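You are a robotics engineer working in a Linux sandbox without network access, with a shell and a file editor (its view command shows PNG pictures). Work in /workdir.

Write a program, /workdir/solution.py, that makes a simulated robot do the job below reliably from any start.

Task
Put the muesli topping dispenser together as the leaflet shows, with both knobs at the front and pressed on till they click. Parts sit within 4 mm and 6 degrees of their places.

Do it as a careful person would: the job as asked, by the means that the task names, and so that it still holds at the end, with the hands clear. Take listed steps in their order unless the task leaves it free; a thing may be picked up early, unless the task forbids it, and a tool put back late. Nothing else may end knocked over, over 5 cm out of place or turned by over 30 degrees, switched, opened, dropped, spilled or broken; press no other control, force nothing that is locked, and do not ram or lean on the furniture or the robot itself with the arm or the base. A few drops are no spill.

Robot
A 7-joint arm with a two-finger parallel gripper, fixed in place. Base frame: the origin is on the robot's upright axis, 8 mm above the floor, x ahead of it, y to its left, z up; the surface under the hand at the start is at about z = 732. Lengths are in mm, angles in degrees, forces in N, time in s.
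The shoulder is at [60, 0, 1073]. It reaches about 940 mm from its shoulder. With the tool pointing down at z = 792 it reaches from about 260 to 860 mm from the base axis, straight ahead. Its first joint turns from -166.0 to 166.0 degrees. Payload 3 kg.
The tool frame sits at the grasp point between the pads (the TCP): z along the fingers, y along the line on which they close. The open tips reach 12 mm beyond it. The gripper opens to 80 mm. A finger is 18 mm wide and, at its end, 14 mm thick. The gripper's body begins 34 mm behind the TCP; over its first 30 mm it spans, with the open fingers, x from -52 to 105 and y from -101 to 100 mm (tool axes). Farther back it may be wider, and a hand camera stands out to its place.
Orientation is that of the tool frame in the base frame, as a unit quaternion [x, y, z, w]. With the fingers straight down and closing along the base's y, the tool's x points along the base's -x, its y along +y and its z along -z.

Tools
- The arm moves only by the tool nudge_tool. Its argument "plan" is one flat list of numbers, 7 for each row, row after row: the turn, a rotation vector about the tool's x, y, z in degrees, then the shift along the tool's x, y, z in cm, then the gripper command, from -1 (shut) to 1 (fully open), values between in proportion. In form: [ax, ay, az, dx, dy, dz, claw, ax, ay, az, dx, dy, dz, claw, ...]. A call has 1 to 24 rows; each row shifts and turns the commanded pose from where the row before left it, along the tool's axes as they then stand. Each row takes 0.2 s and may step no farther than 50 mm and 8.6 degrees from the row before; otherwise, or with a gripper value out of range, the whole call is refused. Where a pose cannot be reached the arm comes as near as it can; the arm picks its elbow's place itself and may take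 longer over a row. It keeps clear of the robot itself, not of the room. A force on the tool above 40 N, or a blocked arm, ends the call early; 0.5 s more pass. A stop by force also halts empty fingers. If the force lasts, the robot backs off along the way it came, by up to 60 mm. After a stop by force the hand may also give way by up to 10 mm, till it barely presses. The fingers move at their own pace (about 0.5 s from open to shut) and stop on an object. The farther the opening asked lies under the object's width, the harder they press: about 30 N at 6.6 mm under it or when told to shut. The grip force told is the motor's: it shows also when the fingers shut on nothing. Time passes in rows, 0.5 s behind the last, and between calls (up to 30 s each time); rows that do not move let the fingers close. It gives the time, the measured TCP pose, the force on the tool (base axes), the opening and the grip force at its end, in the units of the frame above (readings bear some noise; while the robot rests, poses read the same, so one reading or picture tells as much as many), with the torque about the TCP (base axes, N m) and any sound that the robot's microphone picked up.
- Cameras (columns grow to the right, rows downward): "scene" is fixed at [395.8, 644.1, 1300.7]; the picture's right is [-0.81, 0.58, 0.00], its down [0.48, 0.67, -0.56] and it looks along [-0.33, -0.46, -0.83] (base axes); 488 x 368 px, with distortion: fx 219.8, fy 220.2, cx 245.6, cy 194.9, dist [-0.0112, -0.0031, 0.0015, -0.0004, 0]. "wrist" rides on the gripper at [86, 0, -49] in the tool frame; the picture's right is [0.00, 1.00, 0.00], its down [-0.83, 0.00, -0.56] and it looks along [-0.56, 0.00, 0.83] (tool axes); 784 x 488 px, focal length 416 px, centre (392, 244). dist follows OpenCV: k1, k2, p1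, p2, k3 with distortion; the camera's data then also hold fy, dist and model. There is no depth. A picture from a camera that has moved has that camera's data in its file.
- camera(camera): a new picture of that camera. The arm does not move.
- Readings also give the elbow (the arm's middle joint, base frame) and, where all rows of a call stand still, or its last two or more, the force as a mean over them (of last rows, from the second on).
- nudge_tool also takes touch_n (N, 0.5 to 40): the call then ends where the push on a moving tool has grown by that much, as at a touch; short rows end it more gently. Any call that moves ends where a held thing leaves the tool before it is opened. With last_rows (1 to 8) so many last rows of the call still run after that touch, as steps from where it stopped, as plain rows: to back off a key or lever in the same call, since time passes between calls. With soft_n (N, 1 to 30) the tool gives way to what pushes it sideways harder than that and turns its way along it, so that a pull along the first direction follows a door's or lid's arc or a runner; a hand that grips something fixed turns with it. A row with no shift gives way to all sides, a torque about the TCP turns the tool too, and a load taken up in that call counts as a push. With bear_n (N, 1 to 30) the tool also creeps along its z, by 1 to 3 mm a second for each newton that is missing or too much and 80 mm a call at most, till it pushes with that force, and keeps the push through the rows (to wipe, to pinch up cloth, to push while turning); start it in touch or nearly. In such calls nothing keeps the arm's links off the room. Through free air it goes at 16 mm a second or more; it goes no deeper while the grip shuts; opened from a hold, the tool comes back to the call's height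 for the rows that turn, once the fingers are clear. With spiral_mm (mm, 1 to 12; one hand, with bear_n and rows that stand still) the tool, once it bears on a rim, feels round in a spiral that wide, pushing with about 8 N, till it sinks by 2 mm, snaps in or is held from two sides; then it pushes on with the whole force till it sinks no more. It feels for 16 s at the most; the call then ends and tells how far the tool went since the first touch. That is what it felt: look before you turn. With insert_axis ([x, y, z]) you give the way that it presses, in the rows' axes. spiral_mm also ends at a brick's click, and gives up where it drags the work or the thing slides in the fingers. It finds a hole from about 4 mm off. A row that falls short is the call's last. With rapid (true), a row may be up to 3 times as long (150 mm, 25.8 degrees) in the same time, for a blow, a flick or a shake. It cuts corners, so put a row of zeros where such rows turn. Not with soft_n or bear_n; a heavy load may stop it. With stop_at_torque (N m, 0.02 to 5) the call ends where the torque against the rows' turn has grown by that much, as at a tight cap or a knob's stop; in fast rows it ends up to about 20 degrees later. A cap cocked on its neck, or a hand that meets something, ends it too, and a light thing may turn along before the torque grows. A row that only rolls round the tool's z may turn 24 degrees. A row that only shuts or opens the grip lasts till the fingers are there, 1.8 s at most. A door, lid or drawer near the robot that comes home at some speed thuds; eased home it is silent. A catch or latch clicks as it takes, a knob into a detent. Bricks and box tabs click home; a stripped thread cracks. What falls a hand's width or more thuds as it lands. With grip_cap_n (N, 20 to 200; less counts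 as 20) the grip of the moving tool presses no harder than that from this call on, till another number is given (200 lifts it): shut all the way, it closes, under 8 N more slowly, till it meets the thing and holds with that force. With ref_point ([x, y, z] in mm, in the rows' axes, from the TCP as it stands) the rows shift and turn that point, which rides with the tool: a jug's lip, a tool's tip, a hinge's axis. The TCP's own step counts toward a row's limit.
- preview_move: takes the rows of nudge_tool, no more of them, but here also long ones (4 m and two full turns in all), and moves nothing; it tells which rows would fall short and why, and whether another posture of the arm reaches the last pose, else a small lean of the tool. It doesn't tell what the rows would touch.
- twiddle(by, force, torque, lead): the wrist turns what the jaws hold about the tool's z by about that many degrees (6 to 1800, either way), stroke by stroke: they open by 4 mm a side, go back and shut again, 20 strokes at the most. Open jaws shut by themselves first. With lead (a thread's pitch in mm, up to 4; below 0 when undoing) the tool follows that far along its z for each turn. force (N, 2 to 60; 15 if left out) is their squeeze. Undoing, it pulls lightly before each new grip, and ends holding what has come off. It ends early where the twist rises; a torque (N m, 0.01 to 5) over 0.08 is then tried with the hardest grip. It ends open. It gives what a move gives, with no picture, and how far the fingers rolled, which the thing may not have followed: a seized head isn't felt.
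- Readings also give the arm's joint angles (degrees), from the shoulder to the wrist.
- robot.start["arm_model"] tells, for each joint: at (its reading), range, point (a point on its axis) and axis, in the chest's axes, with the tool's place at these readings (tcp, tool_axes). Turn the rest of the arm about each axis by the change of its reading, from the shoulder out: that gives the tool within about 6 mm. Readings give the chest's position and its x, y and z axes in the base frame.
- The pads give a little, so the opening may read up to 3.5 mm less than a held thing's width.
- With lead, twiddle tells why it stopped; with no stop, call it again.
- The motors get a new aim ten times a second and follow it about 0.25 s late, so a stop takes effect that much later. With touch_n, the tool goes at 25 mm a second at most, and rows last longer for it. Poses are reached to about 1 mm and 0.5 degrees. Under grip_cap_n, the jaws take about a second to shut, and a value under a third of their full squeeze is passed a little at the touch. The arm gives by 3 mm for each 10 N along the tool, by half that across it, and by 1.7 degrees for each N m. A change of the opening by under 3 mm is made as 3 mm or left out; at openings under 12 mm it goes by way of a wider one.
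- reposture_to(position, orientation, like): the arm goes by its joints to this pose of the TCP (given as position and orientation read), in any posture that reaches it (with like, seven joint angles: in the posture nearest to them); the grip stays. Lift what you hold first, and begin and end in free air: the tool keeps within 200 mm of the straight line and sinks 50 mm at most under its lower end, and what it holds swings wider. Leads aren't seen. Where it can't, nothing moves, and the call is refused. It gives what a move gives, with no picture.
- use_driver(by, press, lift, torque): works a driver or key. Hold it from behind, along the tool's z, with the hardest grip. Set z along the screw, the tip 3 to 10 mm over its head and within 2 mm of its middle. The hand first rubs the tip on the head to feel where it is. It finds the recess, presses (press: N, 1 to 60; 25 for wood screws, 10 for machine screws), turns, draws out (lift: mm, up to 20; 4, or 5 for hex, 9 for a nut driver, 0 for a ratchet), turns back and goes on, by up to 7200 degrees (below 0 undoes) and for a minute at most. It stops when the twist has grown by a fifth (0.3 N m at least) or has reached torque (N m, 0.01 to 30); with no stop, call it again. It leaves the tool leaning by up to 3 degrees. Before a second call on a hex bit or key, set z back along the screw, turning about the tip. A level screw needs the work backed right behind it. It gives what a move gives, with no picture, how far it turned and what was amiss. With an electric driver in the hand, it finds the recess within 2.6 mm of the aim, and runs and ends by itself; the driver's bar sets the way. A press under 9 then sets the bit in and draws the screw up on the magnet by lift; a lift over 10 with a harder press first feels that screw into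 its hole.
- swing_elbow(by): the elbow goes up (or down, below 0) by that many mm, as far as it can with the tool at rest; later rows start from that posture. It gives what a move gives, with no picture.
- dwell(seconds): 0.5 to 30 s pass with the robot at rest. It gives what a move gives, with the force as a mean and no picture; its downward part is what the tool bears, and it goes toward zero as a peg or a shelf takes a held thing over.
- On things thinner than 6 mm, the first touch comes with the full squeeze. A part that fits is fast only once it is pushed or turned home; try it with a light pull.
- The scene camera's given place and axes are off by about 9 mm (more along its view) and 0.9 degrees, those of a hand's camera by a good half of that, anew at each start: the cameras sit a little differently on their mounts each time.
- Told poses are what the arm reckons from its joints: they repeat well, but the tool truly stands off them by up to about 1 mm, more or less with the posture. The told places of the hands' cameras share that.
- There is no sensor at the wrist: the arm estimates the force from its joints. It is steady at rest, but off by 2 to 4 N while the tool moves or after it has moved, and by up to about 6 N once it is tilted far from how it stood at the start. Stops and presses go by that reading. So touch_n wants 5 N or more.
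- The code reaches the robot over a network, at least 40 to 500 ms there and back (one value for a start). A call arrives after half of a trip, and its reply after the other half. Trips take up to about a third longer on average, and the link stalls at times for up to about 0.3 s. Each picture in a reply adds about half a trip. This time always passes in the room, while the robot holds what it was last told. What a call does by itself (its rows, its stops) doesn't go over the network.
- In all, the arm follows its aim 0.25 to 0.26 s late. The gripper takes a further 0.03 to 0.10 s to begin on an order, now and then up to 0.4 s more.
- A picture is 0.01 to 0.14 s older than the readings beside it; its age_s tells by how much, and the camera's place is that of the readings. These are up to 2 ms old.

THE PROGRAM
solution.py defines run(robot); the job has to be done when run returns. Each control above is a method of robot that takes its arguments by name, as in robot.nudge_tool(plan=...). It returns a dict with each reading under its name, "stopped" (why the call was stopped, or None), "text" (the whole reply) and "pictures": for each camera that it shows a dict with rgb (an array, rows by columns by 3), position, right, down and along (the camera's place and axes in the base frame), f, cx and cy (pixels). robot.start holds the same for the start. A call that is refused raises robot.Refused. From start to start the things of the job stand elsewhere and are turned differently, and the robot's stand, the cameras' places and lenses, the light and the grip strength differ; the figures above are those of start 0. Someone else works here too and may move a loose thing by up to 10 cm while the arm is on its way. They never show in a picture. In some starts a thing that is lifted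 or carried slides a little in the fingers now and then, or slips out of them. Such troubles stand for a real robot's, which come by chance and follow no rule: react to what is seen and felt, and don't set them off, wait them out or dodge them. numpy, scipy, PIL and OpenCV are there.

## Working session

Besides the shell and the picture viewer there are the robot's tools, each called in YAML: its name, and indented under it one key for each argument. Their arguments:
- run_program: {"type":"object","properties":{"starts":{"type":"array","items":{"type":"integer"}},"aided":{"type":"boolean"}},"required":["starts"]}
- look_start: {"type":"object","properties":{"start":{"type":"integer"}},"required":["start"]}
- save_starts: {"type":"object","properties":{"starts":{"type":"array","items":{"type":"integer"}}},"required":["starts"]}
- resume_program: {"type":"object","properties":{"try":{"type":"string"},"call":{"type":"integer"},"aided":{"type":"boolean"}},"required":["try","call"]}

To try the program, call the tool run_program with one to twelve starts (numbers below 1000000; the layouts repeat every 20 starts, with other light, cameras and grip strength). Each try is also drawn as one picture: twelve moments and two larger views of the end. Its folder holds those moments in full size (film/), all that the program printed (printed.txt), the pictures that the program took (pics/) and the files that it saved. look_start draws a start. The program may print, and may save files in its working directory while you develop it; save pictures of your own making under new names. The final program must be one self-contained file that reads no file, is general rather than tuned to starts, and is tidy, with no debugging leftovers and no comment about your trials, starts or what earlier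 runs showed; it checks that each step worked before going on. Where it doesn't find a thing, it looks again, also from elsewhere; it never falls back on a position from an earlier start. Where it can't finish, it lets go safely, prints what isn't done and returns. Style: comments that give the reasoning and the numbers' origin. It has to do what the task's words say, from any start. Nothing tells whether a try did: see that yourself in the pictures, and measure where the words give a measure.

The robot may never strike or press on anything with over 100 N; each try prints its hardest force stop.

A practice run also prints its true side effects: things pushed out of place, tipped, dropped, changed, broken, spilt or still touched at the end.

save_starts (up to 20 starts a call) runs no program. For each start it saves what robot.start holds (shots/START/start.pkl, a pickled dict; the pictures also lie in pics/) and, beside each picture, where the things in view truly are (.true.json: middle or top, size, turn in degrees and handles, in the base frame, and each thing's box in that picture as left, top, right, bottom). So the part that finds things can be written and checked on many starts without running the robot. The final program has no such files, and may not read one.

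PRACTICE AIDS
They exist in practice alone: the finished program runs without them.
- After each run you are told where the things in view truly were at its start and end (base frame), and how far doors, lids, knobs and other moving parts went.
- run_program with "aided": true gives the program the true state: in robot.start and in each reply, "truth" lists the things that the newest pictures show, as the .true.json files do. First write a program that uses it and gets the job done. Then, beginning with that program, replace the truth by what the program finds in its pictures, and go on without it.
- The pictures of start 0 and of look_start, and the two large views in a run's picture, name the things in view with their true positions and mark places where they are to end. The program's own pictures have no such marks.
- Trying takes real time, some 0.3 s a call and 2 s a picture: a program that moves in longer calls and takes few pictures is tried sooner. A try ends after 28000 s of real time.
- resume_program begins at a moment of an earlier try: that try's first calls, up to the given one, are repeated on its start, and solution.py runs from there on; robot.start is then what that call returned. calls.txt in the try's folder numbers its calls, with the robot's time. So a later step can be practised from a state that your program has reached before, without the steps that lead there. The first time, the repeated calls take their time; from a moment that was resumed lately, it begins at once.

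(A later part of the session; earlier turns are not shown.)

```bash
cd /workdir && cat src/10_geometry.py src/20_shape.py src/30_vision.py
```

```text
import copy
import itertools

import cv2
import numpy as np
from scipy.ndimage import maximum_filter
from scipy.spatial.transform import Rotation

# ---------------------------------------------------------------- geometry

EX, EY, UP = np.eye(3)


def unit(v):
    v = np.asarray(v, float)
    return v / np.maximum(np.linalg.norm(v, axis=-1, keepdims=True), 1e-9)


def turn(rotvec):
    """Rotation matrix of a rotation vector in degrees."""
    return Rotation.from_rotvec(rotvec, degrees=True).as_matrix()


def rotvec_of(R):
    return Rotation.from_matrix(R).as_rotvec(degrees=True)


def apart(a, b):
    """The distance between points as seen from above."""
    return np.linalg.norm(np.asarray(a)[..., :2] - np.asarray(b)[..., :2], axis=-1)


def heading(v):
    return float(np.degrees(np.arctan2(v[1], v[0])))


def wrap(angle, period=360.0):
    return (angle + period / 2) % period - period / 2


def angle_between(a, b):
    return float(np.degrees(np.arccos(np.clip(unit(a) @ unit(b), -1, 1))))


def spread_directions(count):
    """Unit vectors spread evenly over the sphere along a golden-angle spiral, from the top down."""
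    z, angle = 1 - (2 * np.arange(count) + 1) / count, np.arange(count) * np.pi * (3 - 5 ** 0.5)
    return np.array([np.sqrt(1 - z ** 2) * np.cos(angle), np.sqrt(1 - z ** 2) * np.sin(angle), z]).T


class Pose:
    """A rigid transform. `a @ b` chains two, calling one maps points."""

    def __init__(self, p=(0, 0, 0), R=None):
        self.p = np.array(p, float)
        self.R = np.eye(3) if R is None else np.array(R, float)

    def __matmul__(self, other):
        return Pose(self.p + self.R @ other.p, self.R @ other.R)

    def __call__(self, points):
        return np.asarray(points, float) @ self.R.T + self.p

    def inv(self):
        return Pose(-self.p @ self.R, self.R.T)

    def moved(self, shift):
        return Pose(self.p + shift, self.R)

    def rolled(self, angle):
        """Turned about its own z."""
        return Pose(self.p, self.R @ turn(angle * UP))

    def gap(self, other):
        return float(np.linalg.norm(self.p - other.p))

    def angle_to(self, other):
        return float(np.degrees(np.arccos(np.clip((np.sum(self.R * other.R) - 1) / 2, -1, 1))))


class Boxes:
    """Oriented boxes, one a row: centre, half sizes, axes."""

    def __init__(self, rows=()):
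        self.rows = np.reshape(rows, (-1, 15)).astype(float)
        self.centres, self.halves = self.rows[:, :3], self.rows[:, 3:6]
        self.axes = self.rows[:, 6:].reshape(-1, 3, 3)

    def __add__(self, other):
        return Boxes(np.vstack([self.rows, other.rows]))

    def placed(self, pose, scale=1.0, grow=0.0):
        axes = (pose.R @ self.axes).reshape(-1, 9)
        return Boxes(np.hstack([pose(self.centres * scale), self.halves * scale + grow, axes]))

    def hide(self, points, eye):
        """Which points lie behind a box. Boxes count 0.4 mm smaller, so as not to hide their own edges."""
        start = (eye - self.centres)[:, None] @ self.axes
        ray = (points - eye) @ self.axes + 1e-9
        half = self.halves[:, None] - 0.4
        a, b = (-half - start) / ray, (half - start) / ray
        enter, leave = np.minimum(a, b).max(2), np.maximum(a, b).min(2)
        return np.any((enter < leave) & (enter < 1) & (leave > 0), axis=0)

    def span(self, direction):
        """Least and greatest extent along a direction."""
        radii = (np.abs(direction @ self.axes) * self.halves).sum(1)
        return (self.centres @ direction - radii).min(), (self.centres @ direction + radii).max()

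    def clearance(self, other):
        """The smallest gap to the other boxes, by the separating axis test; below 0 they overlap."""
        i, j = np.indices((len(self.rows), len(other.rows))).reshape(2, -1)
        A, B = self.axes[i].transpose(0, 2, 1), other.axes[j].transpose(0, 2, 1)
        tests = np.concatenate([A, B, unit(np.cross(A[:, :, None], B[:, None]).reshape(-1, 9, 3) + 1e-6)], 1)
        gaps = (np.abs(tests @ (self.centres[i] - other.centres[j])[..., None])
                - np.abs(tests @ self.axes[i]) @ self.halves[i, :, None]
                - np.abs(tests @ other.axes[j]) @ other.halves[j, :, None])
        return float(gaps.max(1).min(initial=1e3))


def box(x0, x1, y0, y1, z0, z1, yaw=0.0):
    low, high, R = np.array([x0, y0, z0]), np.array([x1, y1, z1]), turn(yaw * UP)
    return Boxes([*R @ (low + high) / 2, *np.abs(high - low) / 2, *R.ravel()])


def post(half, z0, z1):
    return box(-half, half, -half, half, z0, z1)


# ---------------------------------------------------------------- the parts
#
# Sizes are those of the kit at scale 1, measured by fitting these edges to hand camera pictures.
# The kit as a whole is a few percent larger or smaller; that scale is measured on the stand.
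# A shape's origin is the middle of its foot, and z points up when it stands on the tray.

SHELF_TOP = 78
BAY_X, BAY_Y = 52, 5  # middles of the shelf's two holes; the stand's front is its -y
HALF = 28  # half the width of chute, hopper and lid
SPOUT, COLLAR, PLUG = 22, 9, 8  # how deep chute, hopper and lid sink into what bears them
AXLE_HEIGHT = 44  # of a wheel's axis over its chute's foot: slots end at 40, the shaft's radius is 4
PADDLES = (10, 54)  # along the wheel, from the end of its short stub
KNOB_BORE = 14  # how far a knob that has clicked is on its shaft
REST_HOLE_X, REST_HOLE_FLOOR = 52, 6  # the two holes in the wheels' wooden rest


class Shape:
    """The edges that a camera can see on a thing, boxes that block the view, and a hull to stay out of.

    An edge sample is a row: point, direction, radius, tolerance. A radius other than 0 marks the
    outline of a cylinder, which lies that far beside the axis whatever the viewpoint.
    """

    def __init__(self, height, period, hull, spacing):
        self.height = height
        self.period = period  # it looks the same again after this turn about z
        self.hull = hull
        self.spacing = spacing
        self.edges = np.zeros((0, 8))
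        self.solid = Boxes()

    def line(self, a, b, radius=0.0, tolerance=0.3):
        a, b = np.array(a, float), np.array(b, float)
        n = max(1, round(np.linalg.norm(b - a) / self.spacing))
        rows = [[*(a + (b - a) * (i + 0.5) / n), *unit(b - a), radius, tolerance] for i in range(n)]
        self.edges = np.vstack([self.edges, rows])

    def rect(self, x0, x1, y0, y1, z, corner=0.0):
        for y in (y0, y1):
            self.line((x0 + corner, y, z), (x1 - corner, y, z))
        for x in (x0, x1):
            self.line((x, y0 + corner, z), (x, y1 - corner, z))

    def square(self, half, z, corner=0.0):
        self.rect(-half, half, -half, half, z, corner)

    def circle(self, radius, z, x=0.0):
        angles = np.linspace(0, 2 * np.pi, max(8, round(2 * np.pi * radius / self.spacing)), endpoint=False)
        rows = [[x + radius * c, radius * s, z, -s, c, 0, 0, 0.3] for c, s in zip(np.cos(angles), np.sin(angles))]
        self.edges = np.vstack([self.edges, rows])

    def cylinder(self, radius, z0, z1, tolerance=0.3):
        for side in (-1, 1):
            self.line((0, 0, z0), (0, 0, z1), side * radius, tolerance)
        for yaw in (0, 45, 90, 135):  # four slabs make up the inscribed octagon
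            self.solid += box(-0.92 * radius, 0.92 * radius, -0.38 * radius, 0.38 * radius, z0, z1, yaw)


def stand_shape():
    plate, wall = box(-99, 99, -68.7, 68.7, 0, 11.7), box(-90, 90, 42, 56, 0, 77.5)
    shape = Shape(SHELF_TOP, 360, plate + wall + box(-90, 90, -27, 56, 70, SHELF_TOP), spacing=7)
    under, top, hole = 70.3, 77.5, 21.55  # the shelf's edges are bevelled
    shape.rect(-99, 99, -68.7, 68.7, 11.7)
    shape.solid += plate + wall + box(hole - BAY_X, BAY_X - hole, -26.8, 56, under, top)
    shape.solid += box(-90, 90, -26.8, BAY_Y - hole, under, top) + box(-90, 90, BAY_Y + hole, 56, under, top)
    for z in (under, top):
        shape.rect(-90, 90, -26.8, 56, z)
    for side in (-1, 1):
        x = side * BAY_X
        shape.rect(x - 33.7, x + 33.7, -65.5, -46.1, 13.1)  # the label, which marks the front
        shape.solid += box(x + side * hole, side * 90, -26.8, 56, under, top)
        for z in (under, top):
            shape.rect(x - hole, x + hole, BAY_Y - hole, BAY_Y + hole, z)
    return shape


def chute_shape():
    shape = Shape(72, 180, post(HALF, SPOUT, 72) + post(21, 0, SPOUT), spacing=5)
    inner, slot, mouth, floor = 24.4, 4.75, 10, 25.4
    shape.square(HALF, SPOUT)
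    shape.square(17.3, floor, corner=2)
    for half in (12.7, 16.1):  # the spout tapers to this mouth
        shape.square(half, 0, corner=2)
    shape.solid += post(HALF, SPOUT, floor) + post(19, 8, SPOUT) + post(16, 0, 8)
    for a in (-1, 1):
        shape.solid += box(a * inner, a * HALF, -HALF, HALF, SPOUT, 72)
        shape.solid += box(-HALF, HALF, a * inner, a * HALF, SPOUT, 40)
        for face in (inner, HALF):
            shape.line((a * face, -face, 72), (a * face, face, 72))
            shape.line((-slot, a * face, 40), (slot, a * face, 40))
    for a, b in itertools.product((-1, 1), repeat=2):  # the four halves of the slotted walls
        shape.line((b * HALF, a * HALF, SPOUT), (b * HALF, a * HALF, 72))
        shape.solid += box(b * slot, b * HALF, a * inner, a * HALF, SPOUT, 67)
        shape.solid += box(b * mouth, b * HALF, a * inner, a * HALF, SPOUT, 72)
        for face in (inner, HALF):
            shape.line((b * slot, a * face, 40), (b * slot, a * face, 67))
            shape.line((b * slot, a * face, 67), (b * mouth, a * face, 72))
            shape.line((b * mouth, a * face, 72), (b * face, a * face, 72))
    return shape


def wheel_shape():
    low, high = PADDLES
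    shape = Shape(80, 60, post(17.5, low, high) + post(4, 0, 80), spacing=4)
    for ends in ((1, low), (high, 79)):  # the shaft is shiny: often only its highlight shows
        shape.cylinder(4, *ends, tolerance=1.8)
    shape.circle(2.8, 80)
    shape.circle(7, high + 0.4)  # the hub
    shape.solid += post(5.5, low, high)
    for yaw in range(0, 360, 60):
        R = turn(yaw * UP)
        shape.solid += box(0, 17.2, -1.35, 1.35, low, high, yaw)
        for face in (-1.35, 1.35):
            shape.line(R @ (17.2, face, low), R @ (17.2, face, high))
            for z in PADDLES:
                shape.line(R @ (8, face, z), R @ (17.2, face, z))
    return shape


def knob_shape():
    shape = Shape(22, 30, post(15.5, 0, 22), spacing=2.5)
    shape.cylinder(15.2, 0, 20)
    shape.circle(15.2, 0)
    shape.circle(15.1, 20)
    shape.circle(13, 22)  # the face is chamfered
    shape.circle(4.7, 0)  # the bore
    return shape


def hopper_shape():
    shape = Shape(114, 90, post(HALF, COLLAR, 114) + post(24, 0, COLLAR), spacing=5)
    inner = 24.9
    for half, z in ((HALF, 114), (inner, 114), (HALF, 14.8), (HALF, COLLAR), (22.2, 0), (19.8, 0)):
        shape.square(half, z, corner=4)
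    for a, b, side in itertools.product((-1, 1), repeat=3):  # outlines of the rounded corners
        shape.line((a * inner, b * inner, COLLAR), (a * inner, b * inner, 114), side * (HALF - inner))
    shape.solid += post(22.2, 0, COLLAR)
    for yaw in (0, 90):
        shape.solid += box(-inner, inner, -HALF, HALF, COLLAR, 114, yaw)
    return shape


def lid_shape():
    shape = Shape(30, 90, post(HALF, PLUG, 12) + post(24.5, 0, PLUG) + post(9, 12, 30), spacing=3)
    for yaw, side in itertools.product(range(0, 360, 90), (-1, 1)):  # outlines of the rounded brim
        R = turn(yaw * UP)
        shape.line(R @ (26.5, -26, 9.8), R @ (26.5, 26, 9.8), side * 1.6)
    shape.square(23, 0, corner=3)
    shape.solid += post(26.5, 7.5, 12.3) + post(23, 0, PLUG)
    shape.cylinder(9, 12, 28)
    for radius, z in ((9, 12), (9, 28.1), (7, 30)):  # the button
        shape.circle(radius, z)
    return shape


def rest_shape():
    """The wooden block that the wheels stand in."""
    shape = Shape(16, 180, box(-85, 85, -26, 26, 0, 16), spacing=7)
    shape.solid = shape.hull
    shape.rect(-85, 85, -26, 26, 16)
    for side in (-1, 1):
        shape.circle(5, 16, side * REST_HOLE_X)
    return shape


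def pads_shape():
    """The faces that the fully open fingers turn to the camera, in the tool frame."""
    shape = Shape(0, 360, Boxes(), spacing=1)
    for side in (-1, 1):
        for y in (49.45, 54.3):  # the black pad's back and the finger's back
            shape.line((9, side * y, -5), (9, side * y, 8))
        shape.line((9, side * 41, 9.6), (9, side * 52, 9.6))
        shape.line((9, side * 41.5, -5.5), (9, side * 48, -5.5))
    return shape


SHAPES = {"stand": stand_shape(), "chute": chute_shape(), "wheel": wheel_shape(), "knob": knob_shape(),
          "hopper": hopper_shape(), "lid": lid_shape(), "rest": rest_shape(), "pads": pads_shape()}


class Thing:
    def __init__(self, kind, pose, scale):
        self.kind, self.shape, self.pose, self.scale = kind, SHAPES[kind], pose, scale

    def at(self, pose):
        return Thing(self.kind, pose, self.scale)

    def point(self, x, y, z):
        return self.pose(np.array([x, y, z]) * self.scale)

    @property
    def middle(self):
        return self.point(0, 0, self.shape.height / 2)

    @property
    def hull(self):
        return self.shape.hull.placed(self.pose, self.scale)

    @property
    def solid(self):
        return self.shape.solid.placed(self.pose, self.scale)

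    def outline(self, eye, which=slice(None)):
        """Where its edge samples lie as seen from `eye`, and their directions."""
        edges = self.shape.edges[which]
        points, directions = self.pose(edges[:, :3] * self.scale), edges[:, 3:6] @ self.pose.R.T
        if edges[:, 6].any():
            points = points + edges[:, 6:7] * self.scale * unit(np.cross(directions, points - eye))
        return points, directions


def fingers(width):
    """The fingers in the tool frame: 18 x 14 mm at the tip, thickening to 21 x 27 mm at the root."""
    boxes = Boxes()
    for z0, z1, thick, wide in ((-8, 12, 15, 18), (-20, -8, 22, 21), (-36, -20, 27, 21)):
        for side in (-1, 1):
            boxes += box(-wide / 2, wide / 2, side * width / 2, side * (width / 2 + thick), z0, z1)
    return boxes


# The gripper's slim body, the camera and the block opposite it, and the wrist, measured in side views.
HAND = (box(-27, 27, -103, 103, -130, -34) + box(-53, 106, -23, 23, -64, -44) + box(-57, 117, -23, 23, -110, -64)
        + box(-58, 58, -104, 104, -200, -108))


# ---------------------------------------------------------------- pictures

# The hand camera's told place on the tool; its axes are the picture's right, down and along.
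TOLD_MOUNT = Pose((86.4, 0.2, -48.4), turn(-34.25 * EY) @ turn(90 * UP))
# Pictures bear out 0.6 to 0.9 of the edges of a thing that is there, and up to 0.4 by chance.
FOUND, STILL_THERE, CHANCE, GONE = 0.55, 0.45, 0.4, 0.3
HEADINGS = 12  # level edges are sorted by their heading into this many classes


class View:
    """One picture of the hand camera, with its colour gradients."""
< truncated lines 366-399 >
...nit(points - eye) * directions).sum(1)) > 0.97
        hidden = (thing.solid + others + self.blockers).hide(points, eye)
        return self.inside(self.project(points)) & ~end_on & ~hidden

    def edges_near(self, thing, which, reach, camera=None):
        """Looks across each edge sample, `reach` px to both sides.

        Returns the samples' pixels and normals, and the offsets and strengths of the edges met.
        """
        camera = camera or self.camera
        points, directions = thing.outline(camera.p, which)
        uv = self.project(points, camera)
        tangent = unit(self.project(points + directions, camera) - uv)
        normal = tangent[:, ::-1] * (1, -1)
        steps = np.arange(-reach - 1, reach + 2)
        line = uv[:, None] + steps[:, None] * normal[:, None]
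        gx = gy = 0
        for side in (-1.5, 0, 1.5):  # averaging along the edge lifts faint ones out of the grain
            at = (line + side * tangent[:, None]).astype(np.float32)
            gx = gx + cv2.remap(self.gx, at, None, cv2.INTER_LINEAR) / 3
            gy = gy + cv2.remap(self.gy, at, None, cv2.INTER_LINEAR) / 3
        nx, ny = normal[:, :1, None], normal[:, 1:, None]
        across = np.linalg.norm(gx * nx + gy * ny, axis=2)
        along = np.linalg.norm(gx * ny - gy * nx, axis=2)[:, 1:-1]
        left, mid, right = across[:, :-2], across[:, 1:-1], across[:, 2:]
        peak = (mid > left) & (mid >= right) & (along < 0.35 * mid)
        offset = steps[1:-1] + 0.5 * (right - left) / np.maximum(2 * mid - left - right, 1e-9) * peak
        return uv, normal, offset, peak * self.strength(mid)

    def features(self):
        """For each pixel and class of headings, 0 to 255: is there such an edge nearby, taken as level."""
        xx, xy, yy = (cv2.GaussianBlur(np.einsum("ijk,ijk->ij", a, b), (0, 0), 0.9)
                      for a, b in ((self.gx, self.gx), (self.gx, self.gy), (self.gy, self.gy)))
        strength = self.strength(np.sqrt(np.hypot(xx - yy, 2 * xy)))
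        angle = np.arctan2(2 * xy, xx - yy) / 2
        nx, ny = np.cos(angle), np.sin(angle)
        v, u = np.indices(angle.shape, sparse=True)
        nz = -(nx * (u - self.centre[0]) + ny * (v - self.centre[1])) / self.f
        x, y = (a * nx + b * ny + c * nz for a, b, c in self.camera.R[:2])  # normal of the plane through eye and edge
        runs = np.round(np.degrees(np.arctan2(x, -y))).astype(int) % 180
        misfit = wrap(np.arange(180)[:, None] - np.arange(HEADINGS) * 180 / HEADINGS, 180)
        shares = (255 * np.exp(-(misfit / 15) ** 4)).astype(np.float32)
        edges = np.dstack([(share[runs] * strength).astype(np.uint8) for share in shares.T])
        return cv2.blur(cv2.dilate(edges, np.ones((3, 3))), (3, 3))

    def novel_edges(self, known):
        """The features against their surroundings, so that print and grain count for nothing, less known things."""
        edges = cv2.blur(cv2.dilate(self.features(), np.ones((3, 3))), (5, 5))
        old, solids = np.zeros_like(edges), sum((thing.solid for thing in known), Boxes())
        for thing in known:
            points, directions = thing.outline(self.camera.p, self.visible(thing, solids))
            u, v = np.rint(self.project(points)).astype(int).T
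            old[v, u, heading_class(points - self.camera.p, directions)] = 1
        return (edges.astype(np.int16) - cv2.blur(edges, (31, 31))) * (cv2.dilate(old, np.ones((11, 11))) == 0)


def support(thing, views, others=Boxes()):
    """The share of a thing's visible edges that the pictures bear out, and how many samples that rests on."""
    found = [np.zeros(0)]
    for view in views:
        which = view.visible(thing, others)
        if which.any():
            offset, strength = view.edges_near(thing, which, 4)[2:]
            tolerance = 0.8 + thing.shape.edges[which, 7:] * view.f / np.linalg.norm(thing.middle - view.camera.p)
            found.append((strength * np.exp(-0.5 * (offset / tolerance) ** 2)).max(1))
    found = np.concatenate(found)
    return float(found.sum() / (len(found) + 2)), len(found)


def evidence(thing, views, others):
    """The length of edge borne out beyond chance. Of two look-alikes this favours the one that explains more."""
    share, count = support(thing, views, others)
    return (share - CHANCE) * count * thing.shape.spacing


def greenness(wheel, views, others):
    """How green the pictures are where the wheel's paddles should be, 0 to 1; NaN if those are hidden."""
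    grid = itertools.product((-8, 0, 8), (-8, 0, 8), np.linspace(PADDLES[0] + 5, PADDLES[1] - 5, 6))
    points, green = wheel.pose(np.array(list(grid)) * wheel.scale), []
    for view in views:
        uv = view.project(points)
        hidden = (others.placed(Pose(), grow=1.5) + view.blockers).hide(points, view.camera.p)
        u, v = np.rint(uv[view.inside(uv) & ~hidden]).astype(int).T
        green.extend(view.green[v, u])
    return float(np.mean(green)) if len(green) >= 8 else np.nan


def fit(thing, views, others, shift=(0, 0, 0), tilt=(0, 0, 0), size=0.0, mount=(0, 0), frame=None):
    """Moves a thing's edges onto those in the pictures.

    shift (mm), tilt (degrees) along and about the axes of `frame`, size (a share) and mount (mm,
    degrees of the camera on the tool) tell how unsure each is; 0 holds it fixed.
    Returns the fitted thing and the correction of the camera's mount, in the tool frame.
    """
    frame = frame or Pose(thing.middle)
    spread = np.array([*shift, *tilt, size, *np.repeat(mount, 3)], float)
    basis = np.diag(spread)[spread > 0]
    local = frame.inv() @ thing.pose

    def state(x):
        d = x @ basis
        pose = frame @ Pose(d[:3], turn(d[3:6])) @ local
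        return Thing(thing.kind, pose, thing.scale * (1 + d[6])), Pose(d[7:10], turn(d[10:]))

    def measure(x, reach):
        """The edges near the samples, and by how many px each unknown moves the samples across them."""
        (now, *varied), errors = zip(*[state(x + dx) for dx in 0.01 * np.eye(len(x) + 1, len(x), -1)])
        rows = [(np.zeros((1, len(x))), *np.zeros((2, 1, 2 * reach + 1)))]
        for view in views:
            which = view.visible(now, others)
            if which.any():
                camera, *cameras = [view.tool @ error @ view.mount for error in errors]
                uv, normal, offset, strength = view.edges_near(now, which, reach, camera)
                moved = np.array([view.project(t.outline(c.p, which)[0], c) for t, c in zip(varied, cameras)])
                rows.append((((moved - uv) * normal).sum(2).T / 0.01, offset, strength))
        return [np.vstack(column) for column in zip(*rows)]

    # Parallel edges make many false minima, so two rounds of random search come first.
    x, rng = np.zeros(len(basis)), np.random.default_rng(0)
    doubt = np.linalg.norm(measure(x, 1)[0], axis=1).mean()  # in px
    for width in (1.0, 0.35):
        reach, blur = int(np.clip(3 * width * doubt, 6, 70)), max(1.2, 0.2 * width * doubt)
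        J, _, strength = measure(x, reach)
        J, strength = J[::1 + len(J) // 250], strength[::1 + len(J) // 250]
        steps = np.arange(2 * reach + 1)
        near = (strength[:, None] * np.exp(-0.5 * ((steps[:, None] - steps) / blur) ** 2)).max(2)
        near[:, [0, -1]] = 0
        trials = rng.normal(0, width, (2500, len(x))) * np.linspace(0, 2, 2500)[:, None] ** 0.5
        index = np.clip(np.rint(trials @ J.T).astype(int) + reach, 0, 2 * reach)
        scores = near[np.arange(len(J)), index].mean(1) - 0.004 * ((x + trials) ** 2).sum(1)
        x = x + trials[scores.argmax()]
    for tolerances in ((3.0, 2.2, 1.6), (1.6, 1.2, 1.0, 1.0)):
        J, offset, strength = measure(x, 6)
        dx, rows = np.zeros(len(x)), np.arange(len(J))
        for tolerance in tolerances:
            weights = strength * np.exp(-0.5 * ((offset - (J @ dx)[:, None]) / tolerance) ** 2)
            best = weights.argmax(1)
            weighted = J.T * weights[rows, best] / tolerance ** 2
            dx = np.linalg.solve(weighted @ J + np.eye(len(x)), weighted @ offset[rows, best] - x)
        x = x + dx
    return state(x)


def tumble(thing, views, others):
    """The best fit among the attitudes near a guess: end for end, on its next side, or leaning on something."""
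    body = Pose(thing.shape.hull.centres[0] * thing.scale)
    leans = np.random.default_rng(0).normal(0, 9, (10, 3))
    best = (evidence(thing, views, others), thing)
    for rotvec in (*leans[:5], 180 * EX, 180 * EY, 90 * UP, *leans[5:], 180 * EX, 0 * UP):
        guess = thing.at(best[1].pose @ body @ Pose(R=turn(rotvec)) @ body.inv())
        for width in (3, 1.5):
            guess = fit(guess, views, others, [width] * 3, [1.5 * width] * 3)[0]
        best = max(best, (evidence(guess, views, others), guess), key=lambda pair: pair[0])
    return best[1]


def fit_in_hand(held, view, others, downs):
    """Measures a held part. Its pose and `downs`, the ways it may have slid, are in the tool frame.

    The pads fix all but a slide along their faces and a turn about their closing line. Parallel
    edges make false matches, so the fit starts from many guesses. A move has to pay for itself
    by a better match, the more so if it isn't downwards.
    """
    roll = {"wheel": 3, "lid": 1}.get(held.kind, 0.3)

    def attempt(shift, pitch, mm, degrees):
        guess = held.at(view.tool @ Pose(shift, turn(pitch * EY)) @ held.pose)
        part = fit(guess, [view], others, (mm, 0.4, mm), (0.3, degrees, roll), frame=view.tool)[0]
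        move = view.tool.inv()(part.middle) - held.middle
        astray = min(np.linalg.norm(move - max(0, move @ down) * down) for down in downs)
        return support(part, [view], others)[0] - np.minimum((np.linalg.norm(move), astray), 3) @ (0.014, 0.02), part

    if support(held.at(view.tool @ held.pose), [view], others)[1] < 20:  # too little of it is in the picture
        return held.at(view.tool @ held.pose)
    tries = [attempt(0 * UP, 0, 0.4, 0.6), attempt(0 * UP, 0, 1.2, 3)]
    tries += [attempt(depth * down, 0, 0.8, 3) for down in downs for depth in (1.5, 3, 4.5, 6, 7.5)]
    if max(score for score, _ in tries) < 0.68:
        tries += [attempt(depth * down, 0, 2, 4) for down in downs for depth in range(10, 40, 4)]
        tries += [attempt((x, 0, z), pitch, 2, 5)
                  for x, z, pitch in itertools.product((-5, 0, 5), (0, 5), (-24, -12, 0, 12, 24))]
    return max(tries, key=lambda pair: pair[0])[1]


def heading_class(rays, directions):
    """The class of the level edges that look the same, along these rays, as edges with these directions."""
    level = directions[..., :2] * rays[:, 2:] - rays[:, :2] * directions[..., 2:]
    return np.rint(np.arctan2(level[:, 1], level[:, 0]) * (HEADINGS / np.pi)).astype(np.int8) % HEADINGS


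class Space:
    """The pictures' features laid into a block of cells: a layer for each direction of an edge, and one for green.

    Only what is truly in a cell shows there in all pictures. A thing's match at all places at once
    is then a sum of shifted layers, which is quick enough to try every attitude.
    """

    CELL = 4.0
    DIRECTIONS = spread_directions(120)[:60]

    def __init__(self, views, centre, reach, bottom, top, known=()):
        self.views, self.corner = views, np.array([centre[0] - reach, centre[1] - reach, bottom])
        self.shape = (np.array([top - bottom, 2 * reach, 2 * reach]) // self.CELL).astype(int)
        self.strides = np.array([1, self.shape[2], self.shape[2] ** 2])
        self.eye = np.mean([view.camera.p for view in views], axis=0) - (*centre[:2], bottom)  # from the centre
        weight = 2 * len(views) + 1  # so that a cell's sum fits into a byte
        novelties = [(view.novel_edges(known).ravel() // weight).astype(np.int8) for view in views]
        self.layers = np.zeros((len(self.DIRECTIONS) + 1, self.shape.prod()), np.int8)
        for (view, novel), level in itertools.product(zip(views, novelties), range(self.shape[0])):
            cells = level * self.strides[2] + np.arange(self.strides[2])
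            cells = cells[view.inside(view.project(self.place(cells)))]
            pixels = np.rint(view.project(self.place(cells))).astype(int) @ (1, view.size[0])
            rays = (self.place(cells) - view.camera.p).astype(np.float32)
            for layer, direction in zip(self.layers, self.DIRECTIONS.astype(np.float32)):
                layer[cells] += novel[pixels * HEADINGS + heading_class(rays, direction)]
            self.layers[-1, cells] += (255 / weight * view.green.ravel()[pixels]).astype(np.int8)

    def place(self, cells):
        return self.corner + self.CELL * np.transpose(np.unravel_index(cells, self.shape)[::-1])

    def match(self, model):
        """For each cell: how well 60 of the model's edge samples are borne out, with its middle shifted there."""
        points, directions = model.outline(self.eye)
        shown = np.flatnonzero((np.abs(directions @ unit(self.eye)) < 0.95) & ~model.solid.hide(points, self.eye))
        shown = shown[np.linspace(0, len(shown) - 1, 60).astype(int)]
        samples = list(zip(points[shown], np.abs(directions[shown] @ self.DIRECTIONS.T).argmax(1)))
        if model.kind == "wheel":
            samples += [(model.point(0, 0, z), -1) for z in np.linspace(PADDLES[0] + 6, PADDLES[1] - 6, 7)]
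        n = self.shape.prod()
        score = np.zeros(n, np.int16)
        first = int(max(0, -model.solid.span(UP)[0] - 4) / self.CELL) * self.strides[2]  # not under the table
        for point, layer in samples:
            shift = int(np.rint(point / self.CELL) @ self.strides)
            start, end = max(first, -shift), n - max(0, shift)
            score[start:end] += self.layers[layer, start + shift:end + shift]
        return score

    def candidates(self, kind, scale, fallen=False):
        """Things of that kind, upright or in any attitude, the likeliest first."""
        model = Thing(kind, Pose(), scale)
        best, best_pose = np.zeros((2, self.shape.prod()), np.int16)
        period = model.shape.period
        step = 3 if kind in ("stand", "rest") else 10  # degrees; half a step moves the outer edges by a cell
        leans = [unit(np.cross(up, UP)) * angle_between(up, UP)  # 400 of these are 10 degrees apart
                 for up in spread_directions(400) if fallen and heading(up) % 360 < period]
        poses = [Pose(R=turn(yaw * UP) @ turn(lean)) @ Pose(-model.middle)
                 for lean in (0 * UP, *leans) for yaw in range(0, 360 if lean.any() else period, step)]
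        for index, pose in enumerate(poses):
            score = self.match(model.at(pose))
            best_pose[score > best] = index
            np.maximum(best, score, out=best)
        peaks = np.flatnonzero((best == maximum_filter(best.reshape(self.shape), 5).ravel()) & (best > 0))
        for cell in peaks[np.argsort(-best[peaks])[:300]]:
            yield model.at(poses[best_pose[cell]].moved(self.place(cell)))
```

```bash
cd /workdir && sed -n 1,48p src/30_vision.py; cat src/40_scene.py
```

```text
# ---------------------------------------------------------------- pictures

# The hand camera's told place on the tool; its axes are the picture's right, down and along.
TOLD_MOUNT = Pose((86.4, 0.2, -48.4), turn(-34.25 * EY) @ turn(90 * UP))
# Pictures bear out 0.6 to 0.9 of the edges of a thing that is there, and up to 0.4 by chance.
FOUND, STILL_THERE, CHANCE, GONE = 0.55, 0.45, 0.4, 0.3
HEADINGS = 12  # level edges are sorted by their heading into this many classes


class View:
    """One picture of the hand camera, with its colour gradients."""

    def __init__(self, picture, tool, mount, blockers):
        self.tool, self.mount, self.camera = tool, mount, tool @ mount
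        self.blockers = blockers.placed(tool, grow=2.0)  # the fingers and what they hold
        self.f = picture["f"]
        self.centre = np.array([picture["cx"], picture["cy"]]) - 0.5
        # In logarithms an edge is as strong in shadow as in light; the 40 keeps the grain of
        # the darkest areas from counting as edges.
        colour = cv2.GaussianBlur(np.log(np.asarray(picture["rgb"], np.float32) + 40), (0, 0), 0.6)
        self.size = np.array(colour.shape[1::-1])
        self.gx = cv2.Sobel(colour, -1, 1, 0, scale=1 / 8)
        self.gy = cv2.Sobel(colour, -1, 0, 1, scale=1 / 8)
        red, green, blue = colour.transpose(2, 0, 1)  # the wheels' green is 30 % and more over their red and blue
        self.green = np.clip((green - np.maximum(red, blue)) / 0.12, 0, 1).astype(np.float16)
        # Most of a picture is plain surface, so the median gradient measures the grain.
        self.grain = max(0.003, float(np.median(np.linalg.norm(self.gx[::3, ::3], axis=2))))

    def project(self, points, camera=None):
        camera = camera or self.camera
        q = (points - camera.p) @ camera.R
        return q[..., :2] / np.maximum(q[..., 2:], 1.0) * self.f + self.centre

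    def inside(self, uv, margin=3):
        return np.all((uv > margin) & (uv < self.size - 1 - margin), axis=-1)

    def strength(self, gradient):
        """0 for grain, 1 for a sure edge, however strong."""
        return gradient ** 2 / (gradient ** 2 + (3 * self.grain) ** 2)

    def visible(self, thing, others):
        """Which of a thing's edge samples this picture can show."""
        eye = self.camera.p
        points, directions = thing.outline(eye)
        end_on = np.abs((unit(points - eye) * directions).sum(1)) > 0.97
        hidden = (thing.solid + others + self.blockers).hide(points, eye)
        return self.inside(self.project(points)) & ~end_on & ~hidden

# ---------------------------------------------------------------- what stands where

TOLD_TABLE = 732  # only the level of the first search; the stand's pictures give the true height
LEFT, RIGHT = -1, 1
# The leaflet's steps 2 to 6. Within a step the bay farther from that part's tray comes first,
# so that nothing is carried over a part just fitted.
STEPS = [("chute", RIGHT), ("chute", LEFT), ("wheel", LEFT), ("wheel", RIGHT), ("knob", LEFT), ("knob", RIGHT),
         ("hopper", RIGHT), ("hopper", LEFT), ("lid", LEFT), ("lid", RIGHT)]
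KIT = {"chute": 2, "wheel": 2, "knob": 2, "hopper": 2, "lid": 2, "rest": 1}
# For each part: what bears it, and where on that its foot belongs.
SEATS = {"chute": ("stand", (BAY_X, BAY_Y, SHELF_TOP - SPOUT)),
         "wheel": ("chute", (0, np.mean(PADDLES), AXLE_HEIGHT)),
         "knob": ("wheel", (0, 0, SHAPES["wheel"].height - KNOB_BORE)),
         "hopper": ("chute", (0, 0, SHAPES["chute"].height - COLLAR)),
         "lid": ("hopper", (0, 0, SHAPES["hopper"].height - PLUG))}


class Setback(Exception):
    """A step did not work out; the job looks again and plans anew."""


def misfit(part, seat):
    """How far a part is from a seat, in mm at its middle and in degrees."""
    distance = float(np.linalg.norm(part.middle - part.at(seat).middle))
    if part.kind in ("wheel", "knob"):  # these turn freely on their axis
        return distance, angle_between(part.pose.R[:, 2], seat.R[:, 2])
    return distance, min(part.pose.angle_to(seat.rolled(a)) for a in range(0, 360, part.shape.period))


def likeliest_stand(view, centre):
    """The best match for the stand within 480 mm of `centre`, or None."""
    space = Space([view], centre, 480, TOLD_TABLE, TOLD_TABLE + 100)
    guesses = [fit(candidate, [view], Boxes(), (4, 4, 10), (0, 0, 2), 0.03)[0] for scale in (0.95, 1.05)
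               for candidate in itertools.islice(space.candidates("stand", scale), 3)]
    return max(guesses, key=lambda stand: support(stand, [view]), default=None)


class Scene:
    """The stand, the parts in their seats, the loose ones, and the one in the hand."""

    def __init__(self, stand):
        self.stand = stand
        self.anchor = stand.pose  # each new measurement starts from here, so that errors don't add up
        self.seated = {}  # by step
        self.loose = []
        self.held = None  # its pose is in the tool frame
        self.clicked = set()  # bays whose knob has been heard to click
        self.suspected = set()  # steps whose part one picture has failed to show
        self.doubts = []  # places where a thing has gone missing
        self.refuted = []  # things that were not there when the hand came for them
        self.backdrop = []  # the first views, with all parts masked out
        self.trays = []  # their middles
        self.bare = []  # places on the table or a tray where there is room for a part

    @property
    def table(self):
        return self.stand.pose.p[2]

    def things(self):
        return [self.stand, *self.seated.values(), *self.loose]

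    def solids(self, but=None):
        return sum((t.solid for t in self.things() if t is not but), Boxes())

    def hulls(self, but=None):
        return sum((t.hull for t in self.things() if t is not but), Boxes())

    def ground(self, height):
        """The table, with a layer of that height for the trays: their floors are 4 mm high, their rims 12."""
        return post(2000, self.table - 50, self.table + height)

    def leaflet(self):
        """Room to stay out of behind the stand, where the leaflet is pitched like a tent, 260 mm high."""
        return box(-320, 320, 0, 200, 0, 280).placed(self.anchor @ Pose(190 * EY, turn(-19 * EX)))

    def missing(self, kind):
        return KIT[kind] - sum(t.kind == kind for t in [*self.things(), self.held] if t)

    def bearer(self, step):
        kind = SEATS[step[0]][0]
        return self.stand if kind == "stand" else self.seated.get((kind, step[1]))

    def seat(self, step):
        """Where a step's part belongs: on its bearer as that really sits, and square to the stand."""
        kind, bay = step
        x, y, z = SEATS[kind][1]
        R = self.stand.pose.R
        return Pose(self.bearer(step).point(bay * x, y, z), R @ turn(90 * EX) if kind in ("wheel", "knob") else R)

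    def forget(self, thing):
        self.loose = [t for t in self.loose if t is not thing]
        self.seated = {step: t for step, t in self.seated.items() if t is not thing}

    def lose(self, thing):
        self.forget(thing)
        self.doubts.append(thing.middle)

    def follow(self, thing, views, older=()):
        """Updates a thing's pose. Returns its support in the views, or NaN if it is hidden.

        Older views only add depth. A single view can be matched in several ways, so a move of
        more than a millimetre or so counts only where it fits clearly better.
        """
        others, frame = self.solids(but=thing), Pose(thing.middle, thing.pose.R)
        if support(thing, views, others)[1] < 0.15 * len(thing.shape.edges):
            return np.nan
        rise, roll = {"wheel": (0.5, 15), "knob": (1.5, 0), "stand": (0.3, 0.3)}.get(thing.kind, (0.3, 1))
        best = fit(thing, [*older, *views], others, (0.7, 0.7, rise), (0, 0, roll), frame=frame)[0]
        share = support(best, views, others)[0]
        if share < 0.7:
            rise, lean = (0.3, 0) if thing is self.stand else (3, 1.5)
            moved = fit(thing, [*older, *views], others, (3, 3, rise), (lean, lean, 2 * roll), frame=frame)[0]
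            if support(moved, views, others)[0] > share + 0.12:
                best, share = moved, support(moved, views, others)[0]
        if share >= STILL_THERE:
            thing.pose = best.pose
        return share

    def move_stand(self, pose):
        """Puts the stand there, with all its parts in their seats."""
        self.stand.pose = pose
        for step in STEPS:
            if step in self.seated and self.bearer(step):
                self.seated[step].pose = self.seat(step)

    def check_seats(self, views, older=(), final=False):
        """Measures the stand and every part on it. False if the stand itself is gone.

        A single picture can only raise a doubt; views from several sides have the final say.
        """
        last = self.stand.pose
        self.move_stand(self.anchor)
        stand_share = self.follow(self.stand, views, older)
        self.move_stand(self.stand.pose if stand_share >= STILL_THERE else last)
        if self.stand.pose.gap(self.anchor) > 2 or self.stand.pose.angle_to(self.anchor) > 1.5:
            self.anchor = self.stand.pose
        steps = [step for step in STEPS if step in self.seated]
        shares = {self.seated[step]: self.in_seat(self.seated[step], step, views, older) for step in steps}
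        shares[self.stand] = stand_share
        for step in reversed(steps):  # a part that sits right vouches for its half hidden bearer
            if step[0] != "wheel" and shares[self.seated[step]] >= FOUND:
                shares[self.bearer(step)] = 1
        if shares[self.stand] < STILL_THERE:
            return False
        for step in steps:
            part = self.seated[step]
            if final and (shares[part] < STILL_THERE or not self.bearer(step)):
                self.lose(part)
            elif shares[part] < GONE and step not in self.suspected:
                self.suspected.add(step)
                self.doubts.append(part.middle)
        return True

    def in_seat(self, part, step, views, older=()):
        """Measures a part at its seat. Returns its support, 0 if it sits askew, or NaN if it is hidden."""
        part.pose = self.seat(step)
        if part.kind == "wheel":  # the slots fix its place better than the few edges that show
            return greenness(part, views, self.solids(but=part))
        share = self.follow(part, views, older)
        if self.sits(part, step, 1.2 if len(views) == 1 else 0):  # one picture shows depth poorly
            return share
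        part.pose = self.seat(step)
        return 0

    def sits(self, part, step, leeway=0.0):
        """Within the task's 4 mm and 6 degrees. Only wheel and knob need all of that, for their end play."""
        distance, angle = misfit(part, self.seat(step))
        return distance - leeway < (4 if part.kind in ("wheel", "knob") else 2.8) and angle < 4

    def check_loose(self, view):
        """Notes loose things that are in plain view and no longer where they were."""
        for thing in list(self.loose):
            near = np.linalg.norm(thing.middle - view.camera.p) < 450
            share, count = support(thing, [view], self.solids(but=thing))
            if near and share < GONE and count > 0.3 * len(thing.shape.edges) and self.follow(thing, [view]) < GONE:
                self.lose(thing)

    def search(self, views, centre, fallen):
        """Looks for all missing parts within 230 mm of `centre`, upright or, if asked, also fallen."""
        self.search_seats(views)
        kinds = list(filter(self.missing, KIT))
        if not kinds:
            return
        space = Space(views, centre, 260, self.table, self.hulls().span(UP)[1] + 110, self.things())
        guesses = sum((self.guesses(kind, space, leaning) for kind in kinds for leaning in {False, fallen}), [])
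        while guesses:  # best first, since each find hides part of the others and takes up room
            others = self.solids()
            best = guesses.pop(int(np.argmax([evidence(guess, views, others) for guess in guesses])))
            if self.missing(best.kind) and self.credible(best, views):
                self.add(best)
                self.search_seats(views)

    def guesses(self, kind, space, fallen):
        """The five best fits that are at different places."""
        views, others, guesses = space.views, self.solids(), []
        tilt = (5, 5, 5) if fallen else (0, 0, {"wheel": 20, "knob": 0}.get(kind, 4))
        candidates = (c for c in space.candidates(kind, self.stand.scale, fallen) if self.can_rest(c, 8))
        fits = [fit(c, views, others, (3, 3, 4), tilt)[0] for c in itertools.islice(candidates, 30)]
        for guess in sorted(fits, key=lambda guess: -evidence(guess, views, others)):
            if len(guesses) < 5 and all(np.linalg.norm(guess.middle - g.middle) > 12 for g in guesses):
                guesses.append(fit(guess, views, others, (1, 1, 2), np.divide(tilt, 2))[0])
        return guesses + [tumble(guess, views, others) for guess in guesses[:3] if fallen]

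    def can_rest(self, guess, tolerance):
        """Whether a thing there would be in the work area, and neither inside something else nor in mid-air."""
        solids = sum((t.solid for t in self.things() if {t.kind, guess.kind} != {"wheel", "rest"}), self.ground(-2))
        return (apart(guess.middle, self.stand.middle) < 650
                and guess.solid.clearance(solids + self.leaflet()) > -tolerance
                and guess.hull.clearance(self.hulls() + self.ground(14)) < tolerance)

    def credible(self, guess, views):
        """Well borne out, not by edges that were there all along, and in a place where it can be."""
        (share, count), (old_share, old_count) = support(guess, views, self.solids()), support(guess, self.backdrop)
        enough = 0.5 * len(guess.shape.edges)
        if guess.kind == "wheel":  # its thin paddles blur, but the colour makes up for that
            borne_out = share >= STILL_THERE and greenness(guess, views, self.solids()) > 0.7
        else:
            borne_out = share >= FOUND
        old = old_count > enough and old_share > 0.75 * share
        refuted = sum(t.kind == guess.kind and t.pose.gap(guess.pose) < 5 for t in self.refuted) >= 2
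        return borne_out and count >= enough and not old and not refuted and self.can_rest(guess, 2)

    def vacancies(self):
        """Empty seats that a missing part may be in. A knob counts as fitted only if it has clicked."""
        for kind, bay in STEPS:
            if (kind, bay) not in self.seated and self.bearer((kind, bay)) and self.missing(kind):
                if kind != "knob" or bay in self.clicked:
                    yield kind, bay

    def add(self, part):
        for step in self.vacancies():
            if step[0] == part.kind and self.sits(part, step):
                self.seated[step] = part.at(self.seat(step))
                return
        self.loose.append(part)

    def search_seats(self, views):
        """Finds missing parts that are in a seat after all. A foot looks like the empty seat, so the top has to show."""
        for step in self.vacancies():
            part = Thing(step[0], self.seat(step), self.stand.scale)
            if self.in_seat(part, step, views) >= STILL_THERE:
                foot = post(40, -5, 0.45 * part.shape.height).placed(part.pose, part.scale)
                share, count = support(part, views, self.solids() + foot)
                if share > GONE and count > 0.1 * len(part.shape.edges):
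                    self.seated[step] = part

    def note_bare_places(self, views, centre):
        """Places that have no edge within 32 mm, such as a tray's rim, apart from the edges of known things.

        Only places near parts count, which rules out the floor beyond the table.
        """
        cell, n = 4, 130
        places = np.array([(*centre[:2] + cell * (np.array(ij) - n / 2), self.table) for ij in np.ndindex(n, n)])
        known, edges, shown, inside = self.hulls().placed(Pose(), grow=6), 0, 0, 0
        for view in views:
            uv = view.project(places)
            u, v = np.clip(np.rint(uv), 0, view.size - 1).astype(int).T
            open_to_view = view.inside(uv) & ~(known + view.blockers).hide(places, view.camera.p)
            edges = edges + open_to_view * (view.features()[v, u].max(1) / 255)
            shown, inside = shown + open_to_view, inside + view.inside(uv)
        taken = cv2.medianBlur(np.uint8((edges > 0.6 * shown) | (inside < 2)).reshape(n, n), 3)
        room = cv2.distanceTransform(1 - taken, cv2.DIST_L2, 5) * cell
        for place in places.reshape(n, n, 3)[::3, ::3][room[::3, ::3] > 32]:
            if any(apart(t.middle, place) < 130 for t in self.loose):
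                self.bare.append(place)
        self.bare += [np.array([*t.middle[:2], self.table]) for t in self.loose]  # once these are taken
```

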